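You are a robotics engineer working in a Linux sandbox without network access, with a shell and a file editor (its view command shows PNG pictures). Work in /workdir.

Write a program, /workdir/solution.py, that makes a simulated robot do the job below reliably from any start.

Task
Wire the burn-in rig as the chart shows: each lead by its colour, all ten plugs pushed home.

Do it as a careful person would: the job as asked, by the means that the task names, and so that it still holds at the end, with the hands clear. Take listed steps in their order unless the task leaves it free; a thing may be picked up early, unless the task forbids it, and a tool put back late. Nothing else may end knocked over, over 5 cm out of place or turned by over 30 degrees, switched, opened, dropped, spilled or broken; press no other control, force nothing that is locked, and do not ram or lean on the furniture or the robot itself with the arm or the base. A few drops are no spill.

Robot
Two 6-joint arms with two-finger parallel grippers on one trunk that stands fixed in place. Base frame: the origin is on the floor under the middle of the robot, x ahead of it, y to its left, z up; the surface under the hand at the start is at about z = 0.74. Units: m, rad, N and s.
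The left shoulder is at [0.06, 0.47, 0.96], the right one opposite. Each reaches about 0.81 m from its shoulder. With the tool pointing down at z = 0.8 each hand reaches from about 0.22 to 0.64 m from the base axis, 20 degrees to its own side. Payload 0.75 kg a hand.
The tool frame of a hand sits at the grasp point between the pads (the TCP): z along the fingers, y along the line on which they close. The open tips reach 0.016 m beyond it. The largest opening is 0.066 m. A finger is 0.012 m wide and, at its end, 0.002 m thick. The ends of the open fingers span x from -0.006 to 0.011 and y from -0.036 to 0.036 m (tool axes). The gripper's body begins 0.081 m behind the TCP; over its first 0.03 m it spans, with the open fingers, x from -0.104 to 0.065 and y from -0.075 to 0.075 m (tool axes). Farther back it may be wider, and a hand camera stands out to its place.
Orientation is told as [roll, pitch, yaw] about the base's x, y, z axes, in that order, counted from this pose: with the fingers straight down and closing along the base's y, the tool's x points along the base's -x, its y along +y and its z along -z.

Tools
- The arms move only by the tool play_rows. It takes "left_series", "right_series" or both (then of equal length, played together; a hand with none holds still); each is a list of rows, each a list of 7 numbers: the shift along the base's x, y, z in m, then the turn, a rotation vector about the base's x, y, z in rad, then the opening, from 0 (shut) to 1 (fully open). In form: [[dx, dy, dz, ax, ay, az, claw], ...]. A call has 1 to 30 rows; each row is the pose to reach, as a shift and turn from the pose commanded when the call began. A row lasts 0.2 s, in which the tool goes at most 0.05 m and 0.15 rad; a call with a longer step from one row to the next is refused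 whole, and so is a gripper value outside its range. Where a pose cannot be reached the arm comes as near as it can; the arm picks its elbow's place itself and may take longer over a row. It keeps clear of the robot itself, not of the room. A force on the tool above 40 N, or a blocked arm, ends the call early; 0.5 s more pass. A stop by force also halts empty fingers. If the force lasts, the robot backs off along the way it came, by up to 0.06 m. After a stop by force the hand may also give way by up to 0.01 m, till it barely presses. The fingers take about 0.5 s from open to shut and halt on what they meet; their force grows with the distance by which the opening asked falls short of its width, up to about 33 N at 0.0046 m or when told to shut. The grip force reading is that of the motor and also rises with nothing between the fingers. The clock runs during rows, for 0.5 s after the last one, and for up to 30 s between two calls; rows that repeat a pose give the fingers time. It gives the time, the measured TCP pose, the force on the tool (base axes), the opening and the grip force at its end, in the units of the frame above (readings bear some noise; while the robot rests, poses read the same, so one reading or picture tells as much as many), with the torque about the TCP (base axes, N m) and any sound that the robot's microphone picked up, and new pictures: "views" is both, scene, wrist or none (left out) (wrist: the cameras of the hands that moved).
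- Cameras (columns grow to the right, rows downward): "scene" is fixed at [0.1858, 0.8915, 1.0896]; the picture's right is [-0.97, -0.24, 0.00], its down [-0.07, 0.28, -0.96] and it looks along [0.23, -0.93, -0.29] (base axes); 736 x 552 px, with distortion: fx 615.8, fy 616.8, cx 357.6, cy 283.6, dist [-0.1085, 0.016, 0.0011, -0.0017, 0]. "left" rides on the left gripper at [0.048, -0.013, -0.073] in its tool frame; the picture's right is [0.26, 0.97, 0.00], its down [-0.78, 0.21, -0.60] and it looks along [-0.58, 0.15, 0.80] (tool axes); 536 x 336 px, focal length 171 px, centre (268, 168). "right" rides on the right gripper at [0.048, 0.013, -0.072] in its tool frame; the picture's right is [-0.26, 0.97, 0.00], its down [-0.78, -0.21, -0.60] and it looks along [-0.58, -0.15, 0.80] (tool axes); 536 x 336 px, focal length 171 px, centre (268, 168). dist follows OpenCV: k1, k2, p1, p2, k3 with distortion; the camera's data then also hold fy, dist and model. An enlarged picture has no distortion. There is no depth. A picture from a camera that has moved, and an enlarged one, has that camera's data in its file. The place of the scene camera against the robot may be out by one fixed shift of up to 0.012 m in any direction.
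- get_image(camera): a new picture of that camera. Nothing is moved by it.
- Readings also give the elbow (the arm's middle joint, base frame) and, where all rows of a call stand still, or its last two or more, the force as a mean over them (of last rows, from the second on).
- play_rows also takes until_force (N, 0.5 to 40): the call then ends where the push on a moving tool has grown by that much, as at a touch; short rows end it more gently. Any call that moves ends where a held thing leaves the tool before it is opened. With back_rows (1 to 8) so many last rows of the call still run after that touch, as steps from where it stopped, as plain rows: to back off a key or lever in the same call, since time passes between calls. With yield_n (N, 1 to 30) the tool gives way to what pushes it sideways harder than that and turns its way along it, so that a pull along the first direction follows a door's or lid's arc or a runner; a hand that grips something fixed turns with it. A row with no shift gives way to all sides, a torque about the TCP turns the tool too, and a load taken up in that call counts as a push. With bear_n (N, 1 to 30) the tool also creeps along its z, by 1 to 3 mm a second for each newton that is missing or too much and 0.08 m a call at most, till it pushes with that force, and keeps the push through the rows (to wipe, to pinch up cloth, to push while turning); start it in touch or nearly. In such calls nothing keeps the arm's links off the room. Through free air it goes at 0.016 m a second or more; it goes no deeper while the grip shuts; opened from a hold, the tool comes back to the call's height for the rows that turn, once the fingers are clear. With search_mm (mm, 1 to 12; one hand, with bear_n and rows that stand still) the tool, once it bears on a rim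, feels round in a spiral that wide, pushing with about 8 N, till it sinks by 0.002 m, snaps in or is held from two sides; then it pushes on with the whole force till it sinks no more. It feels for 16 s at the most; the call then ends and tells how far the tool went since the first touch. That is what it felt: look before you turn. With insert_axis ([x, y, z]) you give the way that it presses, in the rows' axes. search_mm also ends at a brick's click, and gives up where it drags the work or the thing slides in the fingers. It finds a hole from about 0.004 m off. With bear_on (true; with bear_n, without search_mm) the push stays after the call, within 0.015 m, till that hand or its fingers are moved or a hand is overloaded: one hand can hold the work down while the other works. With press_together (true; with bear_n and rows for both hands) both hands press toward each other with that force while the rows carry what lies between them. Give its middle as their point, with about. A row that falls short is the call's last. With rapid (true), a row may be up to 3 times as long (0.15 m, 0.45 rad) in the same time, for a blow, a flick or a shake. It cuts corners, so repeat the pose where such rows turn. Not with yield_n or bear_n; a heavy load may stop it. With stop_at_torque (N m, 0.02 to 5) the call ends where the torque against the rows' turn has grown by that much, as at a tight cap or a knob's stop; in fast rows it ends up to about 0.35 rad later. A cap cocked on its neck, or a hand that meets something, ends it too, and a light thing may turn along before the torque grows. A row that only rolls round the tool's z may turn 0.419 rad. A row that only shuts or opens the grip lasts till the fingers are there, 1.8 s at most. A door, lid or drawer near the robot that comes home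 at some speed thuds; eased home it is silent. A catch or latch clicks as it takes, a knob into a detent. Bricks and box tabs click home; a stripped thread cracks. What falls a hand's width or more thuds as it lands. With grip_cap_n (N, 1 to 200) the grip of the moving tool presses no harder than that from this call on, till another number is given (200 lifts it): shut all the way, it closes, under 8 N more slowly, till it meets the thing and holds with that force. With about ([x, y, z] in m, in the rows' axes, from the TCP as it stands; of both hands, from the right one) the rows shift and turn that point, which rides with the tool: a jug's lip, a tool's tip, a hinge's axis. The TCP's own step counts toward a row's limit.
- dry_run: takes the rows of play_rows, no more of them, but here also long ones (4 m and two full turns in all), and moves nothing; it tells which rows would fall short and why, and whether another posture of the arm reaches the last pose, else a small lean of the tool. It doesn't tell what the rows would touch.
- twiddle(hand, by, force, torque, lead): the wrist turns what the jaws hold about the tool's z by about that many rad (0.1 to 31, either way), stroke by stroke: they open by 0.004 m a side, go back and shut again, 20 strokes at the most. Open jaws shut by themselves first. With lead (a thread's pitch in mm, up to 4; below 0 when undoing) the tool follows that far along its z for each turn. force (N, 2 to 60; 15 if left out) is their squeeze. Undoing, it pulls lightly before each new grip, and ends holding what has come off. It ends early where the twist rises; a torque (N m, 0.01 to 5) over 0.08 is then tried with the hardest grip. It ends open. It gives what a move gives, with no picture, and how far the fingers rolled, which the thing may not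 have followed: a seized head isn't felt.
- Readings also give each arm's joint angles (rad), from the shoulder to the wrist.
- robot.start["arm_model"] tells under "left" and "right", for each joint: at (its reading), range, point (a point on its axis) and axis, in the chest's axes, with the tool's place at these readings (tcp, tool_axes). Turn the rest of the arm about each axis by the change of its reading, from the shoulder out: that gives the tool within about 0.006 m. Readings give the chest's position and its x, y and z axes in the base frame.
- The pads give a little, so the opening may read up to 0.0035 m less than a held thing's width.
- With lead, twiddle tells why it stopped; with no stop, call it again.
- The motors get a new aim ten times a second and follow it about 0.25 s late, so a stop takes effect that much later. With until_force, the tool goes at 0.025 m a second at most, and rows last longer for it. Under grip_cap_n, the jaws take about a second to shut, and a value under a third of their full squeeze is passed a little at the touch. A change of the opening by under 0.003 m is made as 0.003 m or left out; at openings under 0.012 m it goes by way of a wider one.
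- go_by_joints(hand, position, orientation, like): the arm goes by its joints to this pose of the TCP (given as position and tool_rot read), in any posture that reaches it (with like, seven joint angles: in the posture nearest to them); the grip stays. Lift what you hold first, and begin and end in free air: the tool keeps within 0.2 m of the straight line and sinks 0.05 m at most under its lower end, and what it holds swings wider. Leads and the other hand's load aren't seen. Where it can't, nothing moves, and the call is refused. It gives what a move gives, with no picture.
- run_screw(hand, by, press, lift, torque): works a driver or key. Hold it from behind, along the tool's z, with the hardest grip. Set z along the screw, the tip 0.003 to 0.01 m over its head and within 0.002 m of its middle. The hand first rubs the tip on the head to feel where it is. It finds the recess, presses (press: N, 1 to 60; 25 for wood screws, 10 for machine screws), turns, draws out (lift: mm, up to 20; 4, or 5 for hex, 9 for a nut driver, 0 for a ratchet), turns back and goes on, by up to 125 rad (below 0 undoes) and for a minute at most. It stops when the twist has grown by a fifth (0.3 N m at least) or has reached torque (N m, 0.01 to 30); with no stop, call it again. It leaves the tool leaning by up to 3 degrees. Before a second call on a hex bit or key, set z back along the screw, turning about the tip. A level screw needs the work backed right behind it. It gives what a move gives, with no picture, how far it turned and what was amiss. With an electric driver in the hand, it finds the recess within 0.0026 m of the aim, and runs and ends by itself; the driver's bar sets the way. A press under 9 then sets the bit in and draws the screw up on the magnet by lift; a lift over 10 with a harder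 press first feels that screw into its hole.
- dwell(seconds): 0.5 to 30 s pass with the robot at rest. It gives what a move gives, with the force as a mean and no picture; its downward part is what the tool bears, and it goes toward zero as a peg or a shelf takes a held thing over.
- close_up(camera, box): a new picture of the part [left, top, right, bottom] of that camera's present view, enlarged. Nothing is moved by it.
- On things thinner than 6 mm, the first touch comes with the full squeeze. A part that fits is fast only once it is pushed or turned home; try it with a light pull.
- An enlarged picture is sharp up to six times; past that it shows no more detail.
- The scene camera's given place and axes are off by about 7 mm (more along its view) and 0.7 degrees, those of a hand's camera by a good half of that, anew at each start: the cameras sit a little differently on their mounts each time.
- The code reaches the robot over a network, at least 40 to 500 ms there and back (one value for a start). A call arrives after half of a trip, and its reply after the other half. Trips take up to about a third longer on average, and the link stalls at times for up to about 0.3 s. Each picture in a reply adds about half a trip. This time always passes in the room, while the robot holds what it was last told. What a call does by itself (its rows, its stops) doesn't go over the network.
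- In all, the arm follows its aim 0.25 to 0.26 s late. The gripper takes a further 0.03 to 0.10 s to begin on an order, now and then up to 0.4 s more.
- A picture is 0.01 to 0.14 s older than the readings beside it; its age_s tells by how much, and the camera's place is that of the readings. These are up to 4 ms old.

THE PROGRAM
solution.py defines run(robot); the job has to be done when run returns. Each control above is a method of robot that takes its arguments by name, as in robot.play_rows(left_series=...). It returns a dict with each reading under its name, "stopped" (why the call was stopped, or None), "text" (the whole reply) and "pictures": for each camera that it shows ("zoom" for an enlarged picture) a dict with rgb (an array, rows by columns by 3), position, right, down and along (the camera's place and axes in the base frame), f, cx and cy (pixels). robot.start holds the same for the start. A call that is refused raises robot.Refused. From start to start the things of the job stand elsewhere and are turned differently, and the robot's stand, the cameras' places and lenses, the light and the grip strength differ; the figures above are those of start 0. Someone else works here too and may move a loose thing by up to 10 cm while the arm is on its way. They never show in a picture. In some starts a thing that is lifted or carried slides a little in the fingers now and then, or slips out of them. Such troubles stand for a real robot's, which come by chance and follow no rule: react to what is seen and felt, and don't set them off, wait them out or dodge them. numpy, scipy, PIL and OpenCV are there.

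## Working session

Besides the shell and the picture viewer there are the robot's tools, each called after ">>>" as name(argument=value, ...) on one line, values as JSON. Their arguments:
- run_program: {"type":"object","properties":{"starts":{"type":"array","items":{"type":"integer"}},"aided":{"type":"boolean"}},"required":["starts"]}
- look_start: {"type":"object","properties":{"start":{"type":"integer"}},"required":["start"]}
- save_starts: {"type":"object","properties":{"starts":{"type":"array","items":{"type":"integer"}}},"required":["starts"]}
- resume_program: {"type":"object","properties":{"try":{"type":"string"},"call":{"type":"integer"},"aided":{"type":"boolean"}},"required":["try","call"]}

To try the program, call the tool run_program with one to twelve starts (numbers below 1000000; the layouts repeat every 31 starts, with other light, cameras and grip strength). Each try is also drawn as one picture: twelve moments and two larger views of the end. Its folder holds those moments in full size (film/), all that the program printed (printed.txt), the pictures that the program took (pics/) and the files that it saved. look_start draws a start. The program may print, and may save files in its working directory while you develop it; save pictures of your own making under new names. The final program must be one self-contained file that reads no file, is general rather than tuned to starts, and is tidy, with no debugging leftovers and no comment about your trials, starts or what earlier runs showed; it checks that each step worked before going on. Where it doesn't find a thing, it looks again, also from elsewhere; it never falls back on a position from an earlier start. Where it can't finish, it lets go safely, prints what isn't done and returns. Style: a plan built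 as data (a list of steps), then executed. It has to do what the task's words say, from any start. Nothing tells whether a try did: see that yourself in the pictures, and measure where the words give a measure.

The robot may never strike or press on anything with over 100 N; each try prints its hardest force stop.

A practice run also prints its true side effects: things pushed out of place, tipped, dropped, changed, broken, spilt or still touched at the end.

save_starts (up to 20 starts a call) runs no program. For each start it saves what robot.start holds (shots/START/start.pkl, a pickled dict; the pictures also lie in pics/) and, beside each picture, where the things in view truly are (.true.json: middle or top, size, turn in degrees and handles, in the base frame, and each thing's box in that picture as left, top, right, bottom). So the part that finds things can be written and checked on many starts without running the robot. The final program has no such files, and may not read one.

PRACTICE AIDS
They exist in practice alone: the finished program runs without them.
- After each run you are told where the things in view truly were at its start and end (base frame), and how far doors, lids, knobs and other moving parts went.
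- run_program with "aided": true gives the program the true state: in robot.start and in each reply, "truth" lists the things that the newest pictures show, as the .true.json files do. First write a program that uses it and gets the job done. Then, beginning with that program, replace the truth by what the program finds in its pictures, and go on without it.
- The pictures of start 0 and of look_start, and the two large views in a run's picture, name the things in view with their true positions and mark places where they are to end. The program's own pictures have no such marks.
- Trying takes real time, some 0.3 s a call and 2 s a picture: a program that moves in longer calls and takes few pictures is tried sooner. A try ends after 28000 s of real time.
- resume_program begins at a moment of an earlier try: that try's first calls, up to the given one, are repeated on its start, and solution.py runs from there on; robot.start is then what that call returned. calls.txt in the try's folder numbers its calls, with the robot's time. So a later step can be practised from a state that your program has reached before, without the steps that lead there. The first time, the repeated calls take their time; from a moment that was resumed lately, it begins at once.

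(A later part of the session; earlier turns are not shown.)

```bash
cd /workdir && cat src/b_rig.py src/fb_chart.py tools/rec.py tools/wrap.py tools/build.py; ls tools
```

```text
from a_base import *
# ---------------------------------------------------------------- the rig and its print

# Outlines of the printed type, 100 units high; a second loop is a hole.
TYPE = {
    '1': '-8,50 -32,34 -32,18 -9,32 -9,-35 -33,-35 -33,-50 33,-50 33,-35 11,-35 11,50',
    '2': '20,45 10,49 -5,50 -19,46 -29,35 -33,22 -15,21 -9,33 2,35 11,31 14,21 11,13 5,6 -17,-13 -28,-26 -34,-37 '
         '-34,-50 34,-50 34,-34 -11,-34 -4,-23 23,0 31,13 33,25 29,38',
    '3': '-12,49 -26,40 -33,24 -15,23 -10,32 0,35 10,32 14,23 12,14 5,9 -9,8 -9,-6 5,-7 13,-12 16,-21 11,-32 0,-35 '
         '-11,-32 -17,-21 -35,-22 -29,-37 -18,-47 0,-50 14,-48 26,-42 34,-30 35,-19 31,-8 23,-2 13,1 27,9 32,21 '
         '30,35 24,43 14,48 2,50',
    '4': '4,50 -38,-14 -38,-29 7,-29 7,-50 26,-50 26,-29 38,-29 38,-15 26,-15 26,50 | 7,31 7,-15 -22,-15',
    'A': '-12,50 -48,-50 -28,-50 -19,-25 19,-25 28,-50 48,-50 12,50 | 0,33 14,-9 -14,-9',
    'B': '-44,50 -44,-50 8,-50 26,-46 38,-38 44,-24 41,-10 34,-3 21,2 33,9 38,22 35,36 25,46 5,50 | '
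         '-23,-7 8,-7 18,-10 23,-21 19,-30 7,-34 -23,-34 | -23,34 3,34 14,31 18,21 14,12 5,9 -23,9',
    'C': '20,47 1,50 -19,46 -34,35 -42,21 -45,1 -42,-21 -33,-37 -17,-47 1,-50 20,-47 35,-39 46,-23 29,-17 20,-29 '
         '2,-34 -12,-30 -21,-20 -25,0 -22,18 -13,30 1,34 18,30 27,19 45,24 35,40',
    'D': '-44,50 -44,-50 0,-50 16,-46 28,-39 38,-27 43,-10 43,12 39,25 32,36 20,44 8,48 -6,50 | '
         '-24,34 -6,34 9,30 18,22 23,9 23,-8 19,-19 12,-28 -2,-34 -24,-34',
    'E': '-40,50 -40,-50 40,-50 40,-34 -20,-34 -20,-7 32,-7 32,9 -20,9 -20,34 37,34 37,50',
    'K': '-45,50 -45,-50 -24,-50 -24,-13 -13,-5 22,-50 46,-50 1,8 42,50 19,50 -24,5 -24,50',
    'O': '-18,47 -34,38 -44,24 -48,1 -44,-22 -35,-37 -20,-47 0,-50 18,-47 33,-39 43,-25 48,-1 45,20 36,36 21,46 '
         '0,50 | 0,34 14,30 23,21 28,1 24,-19 15,-30 0,-34 -15,-30 -24,-19 -28,0 -24,20 -15,30',
    'P': '-41,50 -41,-50 -21,-50 -21,-15 8,-15 24,-11 35,-2 41,17 37,33 27,45 6,50 | '
         '-21,34 4,34 16,30 20,18 16,5 4,1 -21,1',
    'R': '-43,50 -43,-50 -23,-50 -23,-11 0,-11 23,-50 45,-50 19,-8 34,1 42,19 38,35 27,46 7,50 | '
         '-23,34 5,34 17,30 21,20 17,9 6,5 -23,5',
    'S': '-16,48 -29,42 -37,26 -35,12 -26,2 -10,-4 12,-10 20,-17 19,-28 11,-33 -2,-34 -14,-30 -21,-20 -40,-24 '
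         '-32,-41 -18,-48 0,-50 18,-48 32,-40 40,-24 37,-9 26,2 -11,13 -17,22 -12,32 0,35 12,32 19,24 37,27 '
         '30,41 17,48 0,50',
    'U': '-42,50 -42,-14 -37,-33 -24,-45 -1,-50 23,-45 37,-33 42,-14 42,50 22,50 22,-12 16,-28 0,-34 -16,-28 '
         '-22,-12 -22,50',
    'W': '-66,50 -43,-50 -18,-50 0,27 18,-50 43,-50 66,50 47,50 30,-30 11,50 -11,50 -30,-30 -47,50',
}

# The rig's frame lies on the table under socket 3: x into the boxes, y along them to the left, z up.
SOCKETS = {'POWER DC': 385, 'DOCK A': 285, 'DOCK B': 175, 'SOURCE 1': 84, 'SOURCE 2': 42, 'SOURCE 3': 0,
           'SOURCE 4': -42, 'SOURCE DC': -84, 'DOCK C': -175, 'DOCK D': -285}
SOCKET_HEIGHT = 28 * MM
RIG_TOP = 58.3 * MM
RIG_ENDS = (-330 * MM, 420 * MM)
COLOUR_BAR = ((220, 210, 40), (50, 200, 210), (50, 190, 60), (210, 60, 200), (220, 60, 55), (60, 70, 215))


def socket_place(name):
    return np.array([0, SOCKETS[name] * MM, SOCKET_HEIGHT])


def glyph(letter, right, up, height):
    return [np.array([point.split(',') for point in loop.split()], float) * height / 100 + [right, up]
            for loop in TYPE[letter].split('|')]


def oblong(right, up, width, height):
    return np.array([[-1, -1], [1, -1], [1, 1], [-1, 1]]) * [width / 2, height / 2] + [right, up]


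def disc(right, up, diameter):
    angles = np.linspace(0, 2 * math.pi, 24, endpoint=False)
    return np.c_[np.cos(angles), np.sin(angles)] * diameter / 2 + [right, up]


def rig_marks():
    """All print as (face, loops, light on dark?, stroke width), in mm to the right and up as it is read."""
    marks = []

    def write(face, letters, light):
        for letter, right, up, height in letters:
            height *= {'C': 1.03, 'O': 1.03, '3': 1.005, 'D': 0.985, 'K': 1.025}.get(letter, 1)
            marks.append((face, glyph(letter, right, up, height), light, 0.18 * height))

    for name, place in SOCKETS.items():
        box, label = name.split()
        at, light = -place, box != 'POWER'
        if label == 'DC':
            write('front', [('D', at - 6.75, 46, 13.65), ('C', at + 6.95, 46, 13.65)], light)
            marks.append(('rim', [disc(at, 28, 8.1), disc(at, 28, 6.3)], True, 0.9) if light else
                         ('rim', [disc(at, 28, 6.8)], False, 3.0))
        else:
            nudge = {'1': 0.15, '2': -0.3, '3': -0.3, 'A': -0.2, 'C': -0.1}.get(label, 0)
            write('front', [(label, at + nudge, 46.05, 13.85)], light)
            marks.append(('rim', [oblong(at, 28, 16.9, 7.3), oblong(at, 28, 15.0, 5.3)], True, 0.9))
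        if box == 'DOCK':
            first = -28.7 if label in 'ABC' else -28.8
            offsets = (0, 13.2, 26.75, 40.1, {'A': 57.1, 'B': 57.6, 'C': 57.45, 'D': 57.65}[label])
            write('top', [(c, at + first + o, 16.1, 12.65) for c, o in zip('DOCK' + label, offsets)], True)
        elif box == 'POWER':
            write('top', [(c, at + o, 19.4, 9.0) for c, o in zip('POWER', (-20.1, -10.9, 0.15, 10.85, 19.9))], False)
            marks += [('top', [oblong(at, 58.35 + 7.7 * i, 42.1, 3.2)], False, 3.2) for i in range(7)]
        elif label == 'DC':
            write('top', [('D', at - 8.7, 22.6, 16.95), ('C', at + 8.55, 22.6, 16.95)], False)
        else:
            nudge = {'1': 0.45, '2': -0.4, '3': -0.5}.get(label, 0)
            write('top', [(label, at + nudge, 22.65, 24.5)], False)
    marks.append(('top', [oblong(0, 54.7, 210.2, 99.3)], True, 4.0))
    return marks


def on_face(face, flat):
    flat = np.asarray(flat, float) * MM
    right, up = flat[..., 0], flat[..., 1]
    if face == 'top':
        return np.stack([up, -right, np.full_like(up, RIG_TOP)], -1)
    return np.stack([np.full_like(up, -0.45 * MM if face == 'rim' else 0), -right, up], -1)


def rig_edges():
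    """Points on the print's edges, their directions (the light side to the left) and stroke widths."""
    points, tangents, strokes = [], [], []
    for face, loops, light, stroke in rig_marks():
        for index, loop in enumerate(loops):
            if (cv2.contourArea(loop.astype(np.float32), True) > 0) != ((index == 0) == light):
                loop = loop[::-1]
            for start, end in zip(loop, np.roll(loop, -1, 0)):
                count = max(1, round(np.linalg.norm(end - start) / max(1.2, stroke * 0.7)))
                points.append(on_face(face, start + (end - start) * ((np.arange(count) + 0.5) / count)[:, None]))
                tangents += [unit(on_face(face, end) - on_face(face, start))] * count
                strokes += [stroke * MM] * count
    return np.concatenate(points), np.array(tangents), np.array(strokes)


RIG_EDGES = rig_edges()


def rig_lines(picture, camera, free):
    """The print's edge points that a picture shows: their numbers, pixels, normals and stroke widths in pixels."""
    points, tangents, strokes = RIG_EDGES
    outward = np.where(points[:, 2:] < RIG_TOP - MM, -X, Z)
    local = carry(inverse(camera), points)
    chosen = np.flatnonzero(free & ((unit(camera[:3, 3] - points) * outward).sum(1) > 0.12) & picture.shows(local, 4))
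    local, tangents = local[chosen], tangents[chosen]
    pixels = picture.pixels(local)
    normals = unit(picture.pixels(local + 0.1 * MM * tangents @ camera[:3, :3]) - pixels)[:, ::-1] * [1, -1]
    inward = np.cross(outward[chosen], tangents) * strokes[chosen, None]
    return chosen, pixels, normals, ((picture.pixels(local + inward @ camera[:3, :3]) - pixels) * normals).sum(1)


def measure_rig(pictures, camera, reach, unhidden):
    points, free = RIG_EDGES[0], unhidden.copy()
    for picture in sorted(pictures, key=lambda p: -p.focal):
        chosen, pixels, normals, widths = rig_lines(picture, camera, free)
        if not len(chosen):
            continue
        free[chosen] = False
        span = max(1.5, reach * picture.focal / np.median(carry(inverse(camera), points[chosen])[:, 2]))
        offsets, found = nearest_edges(picture.grey, pixels, normals, span, 14)
        found &= widths > 1.0
        weights = np.clip(widths[found] / 3, 0, 1) ** 2 * 0.3
        yield picture, points[chosen[found]], normals[found], offsets[found], weights


def sight_rig(pictures, camera, pivot, doubt, unhidden):
    """The camera's pose from the rig's print, the information in it, and the share of the print that agrees."""
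    spread, picture = np.linalg.inv(doubt), pictures[-1]
    chosen, _, normals, widths = rig_lines(picture, camera, unhidden)
    kept = np.flatnonzero(widths > 1.3)
    if len(kept) < 40:
        return camera, np.zeros((6, 6)), 0.0
    kept = kept[::1 + len(kept) // 250]
    points, normals, widths = RIG_EDGES[0][chosen[kept]], normals[kept], widths[kept]

    def agreement(pixels, blur):
        smooth = cv2.GaussianBlur(picture.grey, (0, 0), blur)
        across = normals * np.minimum(widths / 2, 2 * blur)[:, None]
        return np.clip(sample(smooth, pixels + across) - sample(smooth, pixels - across), -40, 40).mean(1) / 40

    blur = max(0.7, np.median(widths) / 3)
    guesses = likely_poses(picture, camera, pivot, doubt, points, blur, agreement)
    fits = [fit_camera(camera, pivot, spread, lambda c, reach: measure_rig(pictures, c, reach, unhidden),
                       np.array([3, 2, 1.3, 0.8, 0.5]) * MM, guess) for guess in guesses]
    camera, information, _ = max(fits, key=lambda fit: fit[2])
    share = agreement(picture.pixels(carry(inverse(camera), points))[None], 0.7)[0]
    return camera, information, share


def source_label(scale):
    """The source's top as it looks from above, with x up and y to the left."""
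    image = np.full((int(120 * scale * 4), int(230 * scale * 4), 3), 60, np.uint8)

    def paint(loops, colour):
        cv2.fillPoly(image, [np.int32((loop * [1, -1] + [115, 115]) * scale * 4) for loop in loops], colour)

    paint([oblong(0, 55, 210, 100)], (220, 220, 220))
    for index, colour in enumerate(COLOUR_BAR):
        paint([oblong(-55 + 27.5 * index, 57.7, 27.5, 18)], colour)
    for face, loops, light, _ in rig_marks():
        if face == 'top' and not light and abs(loops[0][:, 0]).max() < 105:
            paint(loops, (60, 60, 60))
    return cv2.resize(image, None, fx=0.25, fy=0.25, interpolation=cv2.INTER_AREA).astype(np.float32)


def search_rig(picture, camera):
    """The rig's rough pose in the base frame from the label on the source, and how well it matches."""
    cell, best = 2 * MM, (-1.0, None)
    label = source_label(MM / cell)
    for heading in np.radians(np.arange(-24, 25, 2.0)):
        axes = turn(heading * Z)
        corner = np.array([0.5, 0, TABLE + RIG_TOP]) + axes @ [0.3, 0.42, 0]
        image, _ = flattened(picture, camera, corner, -cell * axes[:, 1], -cell * axes[:, 0], (420, 260))
        score = cv2.matchTemplate(image, label, cv2.TM_CCOEFF_NORMED)
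        row, column = np.unravel_index(np.argmax(np.nan_to_num(score)), score.shape)
        if score[row, column] > best[0]:
            place = corner - axes @ [(row - 0.5) * cell + 115 * MM, (column - 0.5) * cell + 115 * MM, RIG_TOP]
            best = float(score[row, column]), pose(place, axes)
    return best[1], best[0]
from f_find import *
# ---------------------------------------------------------------- the chart

# Where the labels' print lies: across in lengths of a line from its left end, and down in rows from the line.
LABEL_MIDDLES = (-0.36, 1.365)
LABEL_FACE = np.stack(np.meshgrid(np.linspace(-0.34, 0.34, 230), np.linspace(-0.44, 0.12, 52)), -1)
CHART_OUTLINE = np.array([(across, down) for across in (-0.85, 1.85) for down in (-0.9, 4.6)])


def word_pattern(ink):
    """The inked part of an image at a standard size, scaled so that patterns can be compared by their product."""
    left, top, width, height = cv2.boundingRect(np.uint8(ink > 0.5))
    pattern = cv2.GaussianBlur(cv2.resize(ink[top:top + height, left:left + width], (64, 24)), (0, 0), 1.2)
    return unit((pattern - pattern.mean(1, keepdims=True)).ravel())


def printed(word):
    ink, right = np.zeros((110, 110 * len(word) + 60), np.float32), 5
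    for letter in word:
        loops = glyph(letter, 0, 0, 100)
        cv2.fillPoly(ink, [np.int32(loop * [1, -1] + [right - loops[0][:, 0].min(), 55]) for loop in loops], 1)
        right += np.ptp(loops[0][:, 0]) + 13
    return word_pattern(ink)


def read_label(face):
    """The socket that a label names, or None."""
    low, high = np.percentile(face, [25, 97])
    ink = np.clip((face - low) / max(high - low, 20), 0, 1)
    columns = np.flatnonzero((ink > 0.5).sum(0) > 2)
    if len(columns) < 60:
        return None
    space = np.argmax(np.diff(columns))
    words = [word_pattern(ink[:, first:last + 1]) for first, last in (columns[[0, space]], columns[[space + 1, -1]])]
    likeness = {name: np.array([printed(word) @ seen for word, seen in zip(name.split(), words)]) for name in SOCKETS}
    second, best = sorted(likeness, key=lambda name: likeness[name].sum())[-2:]
    trace('label', best, tuple(likeness[best]), second, tuple(likeness[second]))  # DEV
    return best if likeness[best].min() > 0.6 and (likeness[best] - likeness[second]).sum() > 0.08 else None


def drawn_lines(strength):
    """The left and right ends of the largest long patches in a colour's map."""
    _, marks, stats, _ = cv2.connectedComponentsWithStats(np.uint8(strength > 0.5))
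    areas = stats[1:, cv2.CC_STAT_AREA]
    for mark in [index + 1 for index in np.argsort(-areas)[:4] if areas[index] > 100]:
        pixels = np.argwhere(marks == mark)[:, ::-1].astype(float)
        middle = pixels.mean(0)
        normal, way = np.linalg.eigh(np.cov(pixels.T))[1].T
        way = way * np.sign(way[0])
        along, across = (pixels - middle) @ way, (pixels - middle) @ normal
        core = along[abs(across) < 1.5]
        if len(core) and 5 * np.ptp(across) < np.ptp(core) < 12 * np.ptp(across):
            yield middle + np.outer([core.min() - 0.5, core.max() + 0.5], way)


def chart_layouts(picture):
    """The ways that the chart may lie in a hand's picture: the colours of its rows, and a map from it to pixels.

    The chart is found by its coloured lines.  The white one, which is hard to see, takes the row that they leave.
    """
    image = np.ascontiguousarray(picture.rgb[::-1, ::-1])
    palest = image.min(2)
    maps = colour_maps(image / np.median(image[palest >= np.percentile(palest, 90)], 0))
    choices = [[(colour, ends) for ends in drawn_lines(maps[colour])] for colour in TINTS if colour != 'white']
    for lines, gap in itertools.product(itertools.product(*choices), range(len(TINTS))):
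        colours, ends = zip(*sorted(lines, key=lambda line: line[1][:, 1].sum()))
        grid = np.array([(end, row) for row in range(len(TINTS)) if row != gap for end in (0, 1)], float)
        pixels = picture.size - 1 - np.concatenate(ends)
        warp = cv2.findHomography(grid, pixels)[0]
        if warp is not None and abs(cv2.perspectiveTransform(grid[None], warp) - pixels).max() < 2:
            yield colours[:gap] + ('white',) + colours[gap:], warp


def chart_labels(picture, colours, warp):
    """The sockets that the chart names, as {(colour, end of its line): socket}."""
    labels, brightness = {}, picture.rgb.max(2)
    for (row, colour), end in itertools.product(enumerate(colours), (0, 1)):
        pixels = cv2.perspectiveTransform(LABEL_FACE + [LABEL_MIDDLES[end], row], warp)
        if ((pixels > 0) & (pixels < picture.size)).all():
            labels[colour, end] = read_label(sample(brightness, pixels))
    return {place: socket for place, socket in labels.items() if socket}
import pickle
np.set_printoptions(precision=1, suppress=True, linewidth=250)
CAP = 1300
class Cap(Exception): pass
class Recorder:
    def __init__(s, robot):
        global trace
        Recorder.last = s
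        s.robot, s.log, s.Refused, s.lines, s.job, s.time, s.pics = robot, [], robot.Refused, [], None, 0, 0
        s.start = robot.start; s.keep('start', {}, robot.start); trace = s.note
    def keep(s, name, kw, o):
        o = dict(o); s.time = o.get('time', s.time)
        if o.get('pictures'):
            o['pictures'] = {k: dict(v, rgb=cv2.imencode('.png', np.asarray(v['rgb']), [cv2.IMWRITE_PNG_COMPRESSION, 1])[1]) for k, v in o['pictures'].items()}
            if s.job and 'camera' in kw and kw['camera'] != 'scene':
                a = s.job.arms[kw['camera'] == 'right']; o['state'] = dict(camera=a.camera, seat=a.seat, tool=a.tool, gap=a.gap, table=a.table, base=a.base)
        s.log.append((name, kw, o))
        if o.get('pictures'): s.pics = len(s.log) - 1
        if o.get('stopped') and 'search_mm' not in kw and not ('until_force' in kw and 'as was asked;' in o['stopped']): s.note('STOP', o['stopped'])
        if o.get('heard') and 'search_mm' not in kw: s.note('HEARD', o['heard'])
        if 'out of reach' in o.get('text', ''): s.note('REACH', [l for l in o['text'].split('\n') if 'out of reach' in l])
    def note(s, *a):
        def f(v):
            if isinstance(v, (float, np.floating)): return '%.2f' % v
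            if isinstance(v, (tuple, list)): return '(' + ' '.join(map(f, v)) + ')'
            return ' '.join(str(v).split())
        s.lines.append('%4.0f #%d ' % (s.time, s.pics) + ' '.join(map(f, a)))
    def __getattr__(s, name):
        def call(**kw):
            if s.time > CAP: raise Cap()
            o = getattr(s.robot, name)(**kw); s.keep(name, kw, o); return o
        return call
    def save(s):
        pickle.dump(s.log, open('log.pkl', 'wb')); open('trace.txt', 'w').write('\n'.join(s.lines) + '\n')
_run = run
def run(robot):
    try: _run(robot)
    except Cap: print('CAP', len(Recorder.last.job.seated))
    finally: Recorder.last.save()
import sys,re,glob
# usage: build.py out file...
out=sys.argv[1]; parts=[]
for f in sys.argv[2:]:
    t=open(f).read(); t=re.sub(r'^from [a-z]{1,2}_\w+ import \*\n','',t,flags=re.M); parts.append(t.strip('\n'))
open(out,'w').write('\n\n\n'.join(parts)+'\n')
ba.py
base0.py
blk.py
build.py
cal1.py
cal2.py
chart.py
chart2.py
chart3.py
chart4.py
col.py
dbg1.py
det.py
exp1.py
exp10.py
exp11.py
exp12.py
exp2.py
exp3.py
exp4.py
exp5.py
exp6.py
exp7.py
exp8.py
exp9.py
fing.py
font.py
geo.py
ins.py
ins2.py
ins3.py
kin.py
mkclose.py
mkexp.py
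mont.py
mr.py
om.py
ortho.py
pic.py
pics.py
plugdim.py
pstat.py
pushes.py
rd.py
rec.py
relay.py
rigba.py
rigcal.py
sfm.py
stand.py
stand2.py
stat.py
steps.py
stiff.py
stiff2.py
stiff3.py
tclose.py
trace.py
tri.py
wrap.py
```

```bash
cd /workdir && cat tools/exp12.py tools/mkexp.py tools/stat.py tools/tclose.py; ls cache runs | head -80; cat runs/025*/printed.txt | cut -c1-200 | head -50
```

```text
np.set_printoptions(precision=1, suppress=True, linewidth=250)
def run(robot):
    self=make(robot)
    ahead, across = self.base[0, :3], -self.sign * self.base[1, :3]
    start, command, joints = self.read, self.command, self.joints
    axes, points, tool = self.chain(joints)
    slopes = twists(axes, points, tool[:3, 3])
    def goal(f,s,w=np.zeros(6),r=np.zeros(6)):
        advance = ahead * (step_between(start,self.read)[:3] @ ahead)
        strain = np.linalg.solve(slopes, slide(advance)+r) + (slide(f*ahead+s*across)+w) @ slopes / STIFFNESS
        return self.chain(joints + strain)[2] @ inverse(tool) @ command
    def lag(g): return abs(heading_of(self.wrist(g)) - heading_of(self.wrist(self.read)))
    def rep(*a): print(*a,step_between(start,self.read)/MM,self.force,self.reply.get('heard'),str(self.reply['stopped'])[:70],self.reply['time'])
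    for f in (4,8,11):
        g=goal(f,-3); self.play(self.line(self.command,g,0.012),rest=2); rep(f,'%.3f'%lag(g))
    E=np.eye(6)
    for name,w,r in [(n+str(s),s*w,s*r) for n,w,r in (('roll',0*E[0],0.05*E[3]),('pitch',0*E[0],0.05*E[4]),('yaw',0*E[0],0.05*E[5]),('up',5*E[2],0*E[0])) for s in (1,-1)]:
        g=goal(11,-3,w,r); l=lag(g)
        ok=self.play(self.line(self.command,g,0.012),rest=2); rep(name,'%.3f'%l)
        if not ok or self.heard_snap: break
# usage: mkexp.py run:start call side body.py  -> solution.py that resumes with an Arm
from rd import *
from c_arm import *
import subprocess
r,call,side,body=sys.argv[1:5]; call=int(call); L=load(r,False); st=dict(L[0][2]); st['pictures']={k:dict(v,rgb=cv2.imdecode(v['rgb'],1)) for k,v in st['pictures'].items()}
a=Arm(Fake(st),side)
for n,k,o in L[1:call+1]:
    if n=='play_rows' and side+'_series' in k:
        a.take(o); a.command=a.read if o['stopped'] else nudged(a.command,np.array(k[side+'_series'][-1][:6]))
    if 'state' in o and k['camera']==side: state=o['state']
print('cmd-read',step_between(a.read,a.command)*1000)
head=f'''
from numpy import array, float32
def make(robot):
    class R: pass
    r=R(); r.start=dict(robot.start, arm_model={st['arm_model']!r}); r.start['chest position']={list(st['chest position'])!r}
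    r.start['pictures']={{'{side}':dict(rgb=np.zeros((336,536,3)),f=171,cx=268,cy=168,position=[0,0,0],right=[1,0,0],down=[0,1,0],along=[0,0,1])}}
    a=Arm(r,'{side}'); a.robot=robot; a.command=nudged(a.read,np.array({list(map(float,step_between(a.read,a.command)))})); a.opening=0
    a.base=np.array({state['base'].tolist()})
    return a
'''
open('/tmp/head.py','w').write(head)
subprocess.run(['python','/workdir/tools/build.py','/workdir/solution.py']+sorted(glob.glob('/workdir/src/[a-c]_*.py'))+['/tmp/head.py',body])
import sys,glob,re,collections
for d in sorted(glob.glob('/workdir/runs/%03d_*'%int(sys.argv[1])),key=lambda d:int(d.split('start')[1])):
    try: T=open(d+'/trace.txt').read().split('\n')
    except: continue
    out=[]
    for l in T:
        w=l.split()[2:]
        if not w: continue
        s=' '.join(w)
        if w[0]=='TRY':
            tag=w[1][0]+'>'+w[2][0]+w[3]
            if tag!=(last if out else None): out.append(' '+tag+':'); last=tag
        elif w[0]=='GRIP': out.append('r' if 'relay' in s else 'd')
        elif w[0]=='lowered' and float(s.split('[')[1].split()[2])>8: out.append('^')
        elif w[0]=='gripped': g=float(w[1]); out.append('' if 18.5<g<19.4 or 10<g<11 else '(%.1f)'%g)
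        elif s.startswith('NOT PICKED'): out.append('x' if 'True' in s else '?')
        elif s.startswith('NO GRIP'): out.append('[nogrip]')
        elif s.startswith('no snap'): out.append('n')
        elif w[0]=='STOP': out.append('B' if 'blocked' in s else 'F' if 'force' in s else 'S')
        elif s.startswith('INSERT FAILED'): out.append('!')
        elif w[0]=='SEATED': out.append('+')
        elif w[0]=='HEARD' and w[1]!='snap': out.append('<'+w[1]+'>')
        elif w[0]=='FAILED': out.append('[F]')
    print(d.split('start')[1],T[-2].split()[0]+'s',''.join(out))
from rd import *
from f_find import *
import time,types
D=pickle.load(open('/workdir/cache/close.pkl','rb')); R=[]; t=time.time()
for tag,i,col,p,h,ok,v,st in D:
    view=View(types.SimpleNamespace(**st),Picture(dict(v,rgb=cv2.imdecode(v['rgb'],1))))
    fl=RIG_TOP*(p[2]>0.045); rough=Plug(col,pose(p,attitude(h)),1,fl,p+0.4*Z)
    q=fit_lying_plug(view,rough,(4,2))
    im=bgr(view.picture); px=plug_lines(view.picture,inverse(q.frame)@view.camera,q.shape)[1]; dots(im,px,(255,0,255))
    dots(im,view.picture.pixels(carry(inverse(view.camera)@q.frame,q.shape.nose[::3])),(0,255,255))
    c=np.clip(view.picture.pixels(carry(inverse(view.camera),rough.middle)).astype(int),[100,100],[436,236]); im=up(im[c[1]-100:c[1]+100,c[0]-100:c[0]+100])
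    cv2.putText(im,f'{tag[1:]}:{i}',(2,12),0,0.45,(0,0,255),1); cv2.putText(im,'%.2f p%.2f r%.2f z%.0f'%(q.share,q.pitch,q.roll,q.middle[2]*1000),(2,194),0,0.45,(0,0,0),1)
    R.append((tag,i,ok,q.share,q.pitch,q.roll,im))
print(time.time()-t); pickle.dump(R,open('/workdir/cache/close_res.pkl','wb'))
S=np.array([r[3] for r in R]); ok=np.array([r[2] for r in R])
print(np.histogram(S[ok],np.arange(0,1.11,0.1))[0],np.histogram(S[~ok],np.arange(0,1.11,0.1))[0],sum(bool(r[4] or r[5]) for r in R if r[2]))
def sheet(Q,name):
    ims=[r[-1] for r in Q][:40]; ims+=[ims[0]*0]*(-len(ims)%8); cv2.imwrite(name,np.vstack([np.hstack(ims[i:i+8]) for i in range(0,len(ims),8)]))
Q=[r for r in R if not r[2]]; sheet(Q[::1+len(Q)//41],'/workdir/v/t.png'); sheet([r for r in R if r[2] and (r[4] or r[5] or r[3]<0.75)],'/workdir/v/t2.png')
cache:
10_1.pkl
10_15.pkl
10_2.pkl
10_20.pkl
10_21.pkl
10_27.pkl
10_3.pkl
10_4.pkl
10_5.pkl
10_7.pkl
10_8.pkl
10_9.pkl
charts.pkl
charts2.pkl
close.pkl
close_res.pkl
dev_012.py
dev_015.py
dev_022.py
far.pkl
src_022
stand.pkl

runs:
002_start1
004_start0
005_start0
006_start0
007_start0
008_start0
009_start0
009_start11
009_start23
009_start30
009_start7
009_start8
010_start1
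010_start15
010_start2
010_start20
010_start21
010_start27
010_start3
010_start4
010_start5
010_start7
010_start8
010_start9
011_start15
012_start15
013_start15
014_start0
014_start13
014_start17
014_start22
014_start26
014_start29
014_start4
014_start9
015_start0
015_start1
015_start15
015_start2
015_start21
015_start26
015_start27
015_start30
015_start4
015_start7
015_start8
015_start9
016_start2
017_start2
018_start2
019_start2
020_start2
021_start2
022_start10
022_start11
4 0.064 [  1.3  -0.8  -0.1 -13.3  -5.2   9.3] [-11.2  -4.2   0.3] None None 178.5
8 0.091 [  1.7   0.1  -0.5 -14.2  -7.3  12.8] [-18.   -4.9   0.8] None None 180.1
11 0.109 [  3.    0.3  -0.8 -16.7 -12.4  19.4] [-21.   -5.9   1. ] None None 181.7
roll1 0.120 [  4.3   0.1  -2.   13.7 -21.8  20.8] [-15.7   4.    4.7] None None 183.1
roll-1 0.099 [  4.4   1.   -0.2 -60.3 -13.9  13.4] [-23.9  -8.6   1.1] None None 184.5
pitch1 0.134 [  8.5   0.7  -0.9 -29.3  20.3  16.1] [-14.6   4.5   3.7] snap None 185.9
```

View /workdir/start0/pics/000_scene.png

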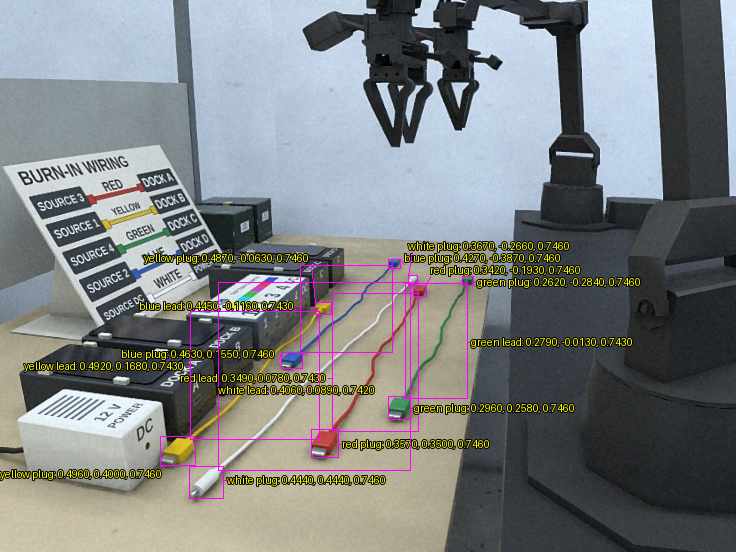

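```bash
cd /workdir && python tools/stat.py 22; grep -h -A4 "no snap" runs/022_*/trace.txt | grep -E "STOP|HEARD" | cut -c1-260 | head -20; grep -h "STOP" runs/022_*/trace.txt | cut -d' ' -f3- | sed 's/#[0-9]*//; s/[0-9.]\+/N/g' | cut -c1-120 | sort | uniq -c | sort -rn | head
```

```text
3 1301s  r>S3:r^xr(19.5)d^xd^xd+ y>DB:r(20.2)rr^xrrr(21.4)xr^xr(21.3)xr(21.3)xr(20.6)[F] y>S1:d(21.8)xd(21.6)xd(21.6)xd^xd(21.4)xd(21.8)xd(21.8)xd(21.8)xd(21.8)xr^x[F] w>PDC:d+ w>SDC:d+ r>DA:d+ b>S2:d+ b>DD:d
5 122s [F]
6 1301s  y>DB:r(5.6)d+ y>S1:r(5.8)dBnB+ b>S2:dBnBn+ b>DD:d+ w>SDC:d+ w>PDC:d^xd(11.2)!d+ r>DA:d+ r>S3:d^xdBnBnBnBn!dBnBnBnBn!dBnBnBnBn!dBnBnBnBn!dBn
10 127s [F]
11 1299s  y>DB:r(6.2)dB+ w>SDC:d!d!d+ b>DD:d+ b>S2:d+ y>S1:rr?r?r?r?r?r?[F] r>DA:d+ r>S3:d+ w>PDC:d+ g>DC:d+ g>S4:d^xd^xd+[F] y>S1:[F][F]
12 1297s  b>S2:r(6.3)dBnBnBnBn!dBnBnBnBn!dBnBnBnBn!dBnBnBnBn!d^xd?d?d^xd+ r>S3:r(20.1)r[F] y>DB:r^xr^xr(5.7)
13 852s  w>SDC:rd+ b>S2:r^xr(6.1)d+ y>DB:d+ b>DD:d+ w>PDC:d+ y>S1:d!d+ r>DA:d+ r>S3:d+ g>S4:r(20.2)dBn+ g>DC:r(20.2)d+
14 146s [F]
16 1297s  b>S2:r(5.3)rd^xdB+ y>DB:r(2.7)d+ y>S1:dBnBnBnBn!dBnBnBnn!dBnBn+ b>DD:d+ w>SDC:d+ w>PDC:d+ r>DA:d+ r>S3:r(5.9)d+ g>DC:r(6.3)d+ g>S4:[nogrip][F][F][nogrip][F][F][nogrip][F][F]
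17 805s  y>S1:d+ w>SDC:d+ b>S2:r(19.4)d^Bn+ b>DD:d+ y>DB:d+ w>PDC:d+ r>DA:d+ r>S3:d+ g>S4:[nogrip][F] g>DC:[nogrip][F][F][F] g>S4:[nogrip][F] g>DC:[nogrip][F][F][F] g>S4:[nogrip][F] g>DC:[nogrip][F][F][F]
18 1300s  y>S1:rd+ b>S2:d+ y>DB:r(5.9)d+ b>DD:d+ w>SDC:d^xd!d^xd^xdBnBnBnBn!d+ w>PDC:d!d!d!d!d+ r>S3:d^xd+ r>DA:d+ g>S4:dBn+ g>DC:rd
19 1293s  b>S2:r(21.4)xr^xr(1.6)xd+ w>SDC:dnBn!d?dBnBnBnBn!d^xdBnBnBnn!d+ y>DB:r(20.5)d+ y>S1:rd+ w>PDC:d+ b>DD:d+ r>S3:d!dBnBn!d!d+ r>DA:d+ g>S4:r(6.1)d+ g>DC:
     45  STOP stopped in row N (right hand): the arm was blocked; the commanded pose is now the measured one
     10 STOP stopped in row N (right hand): the arm was blocked; the commanded pose is now the measured one
      9  STOP stopped in row N (left hand): the arm was blocked; the commanded pose is now the measured one
      1 STOP stopped in row N (left hand): the arm was blocked; the commanded pose is now the measured one
```

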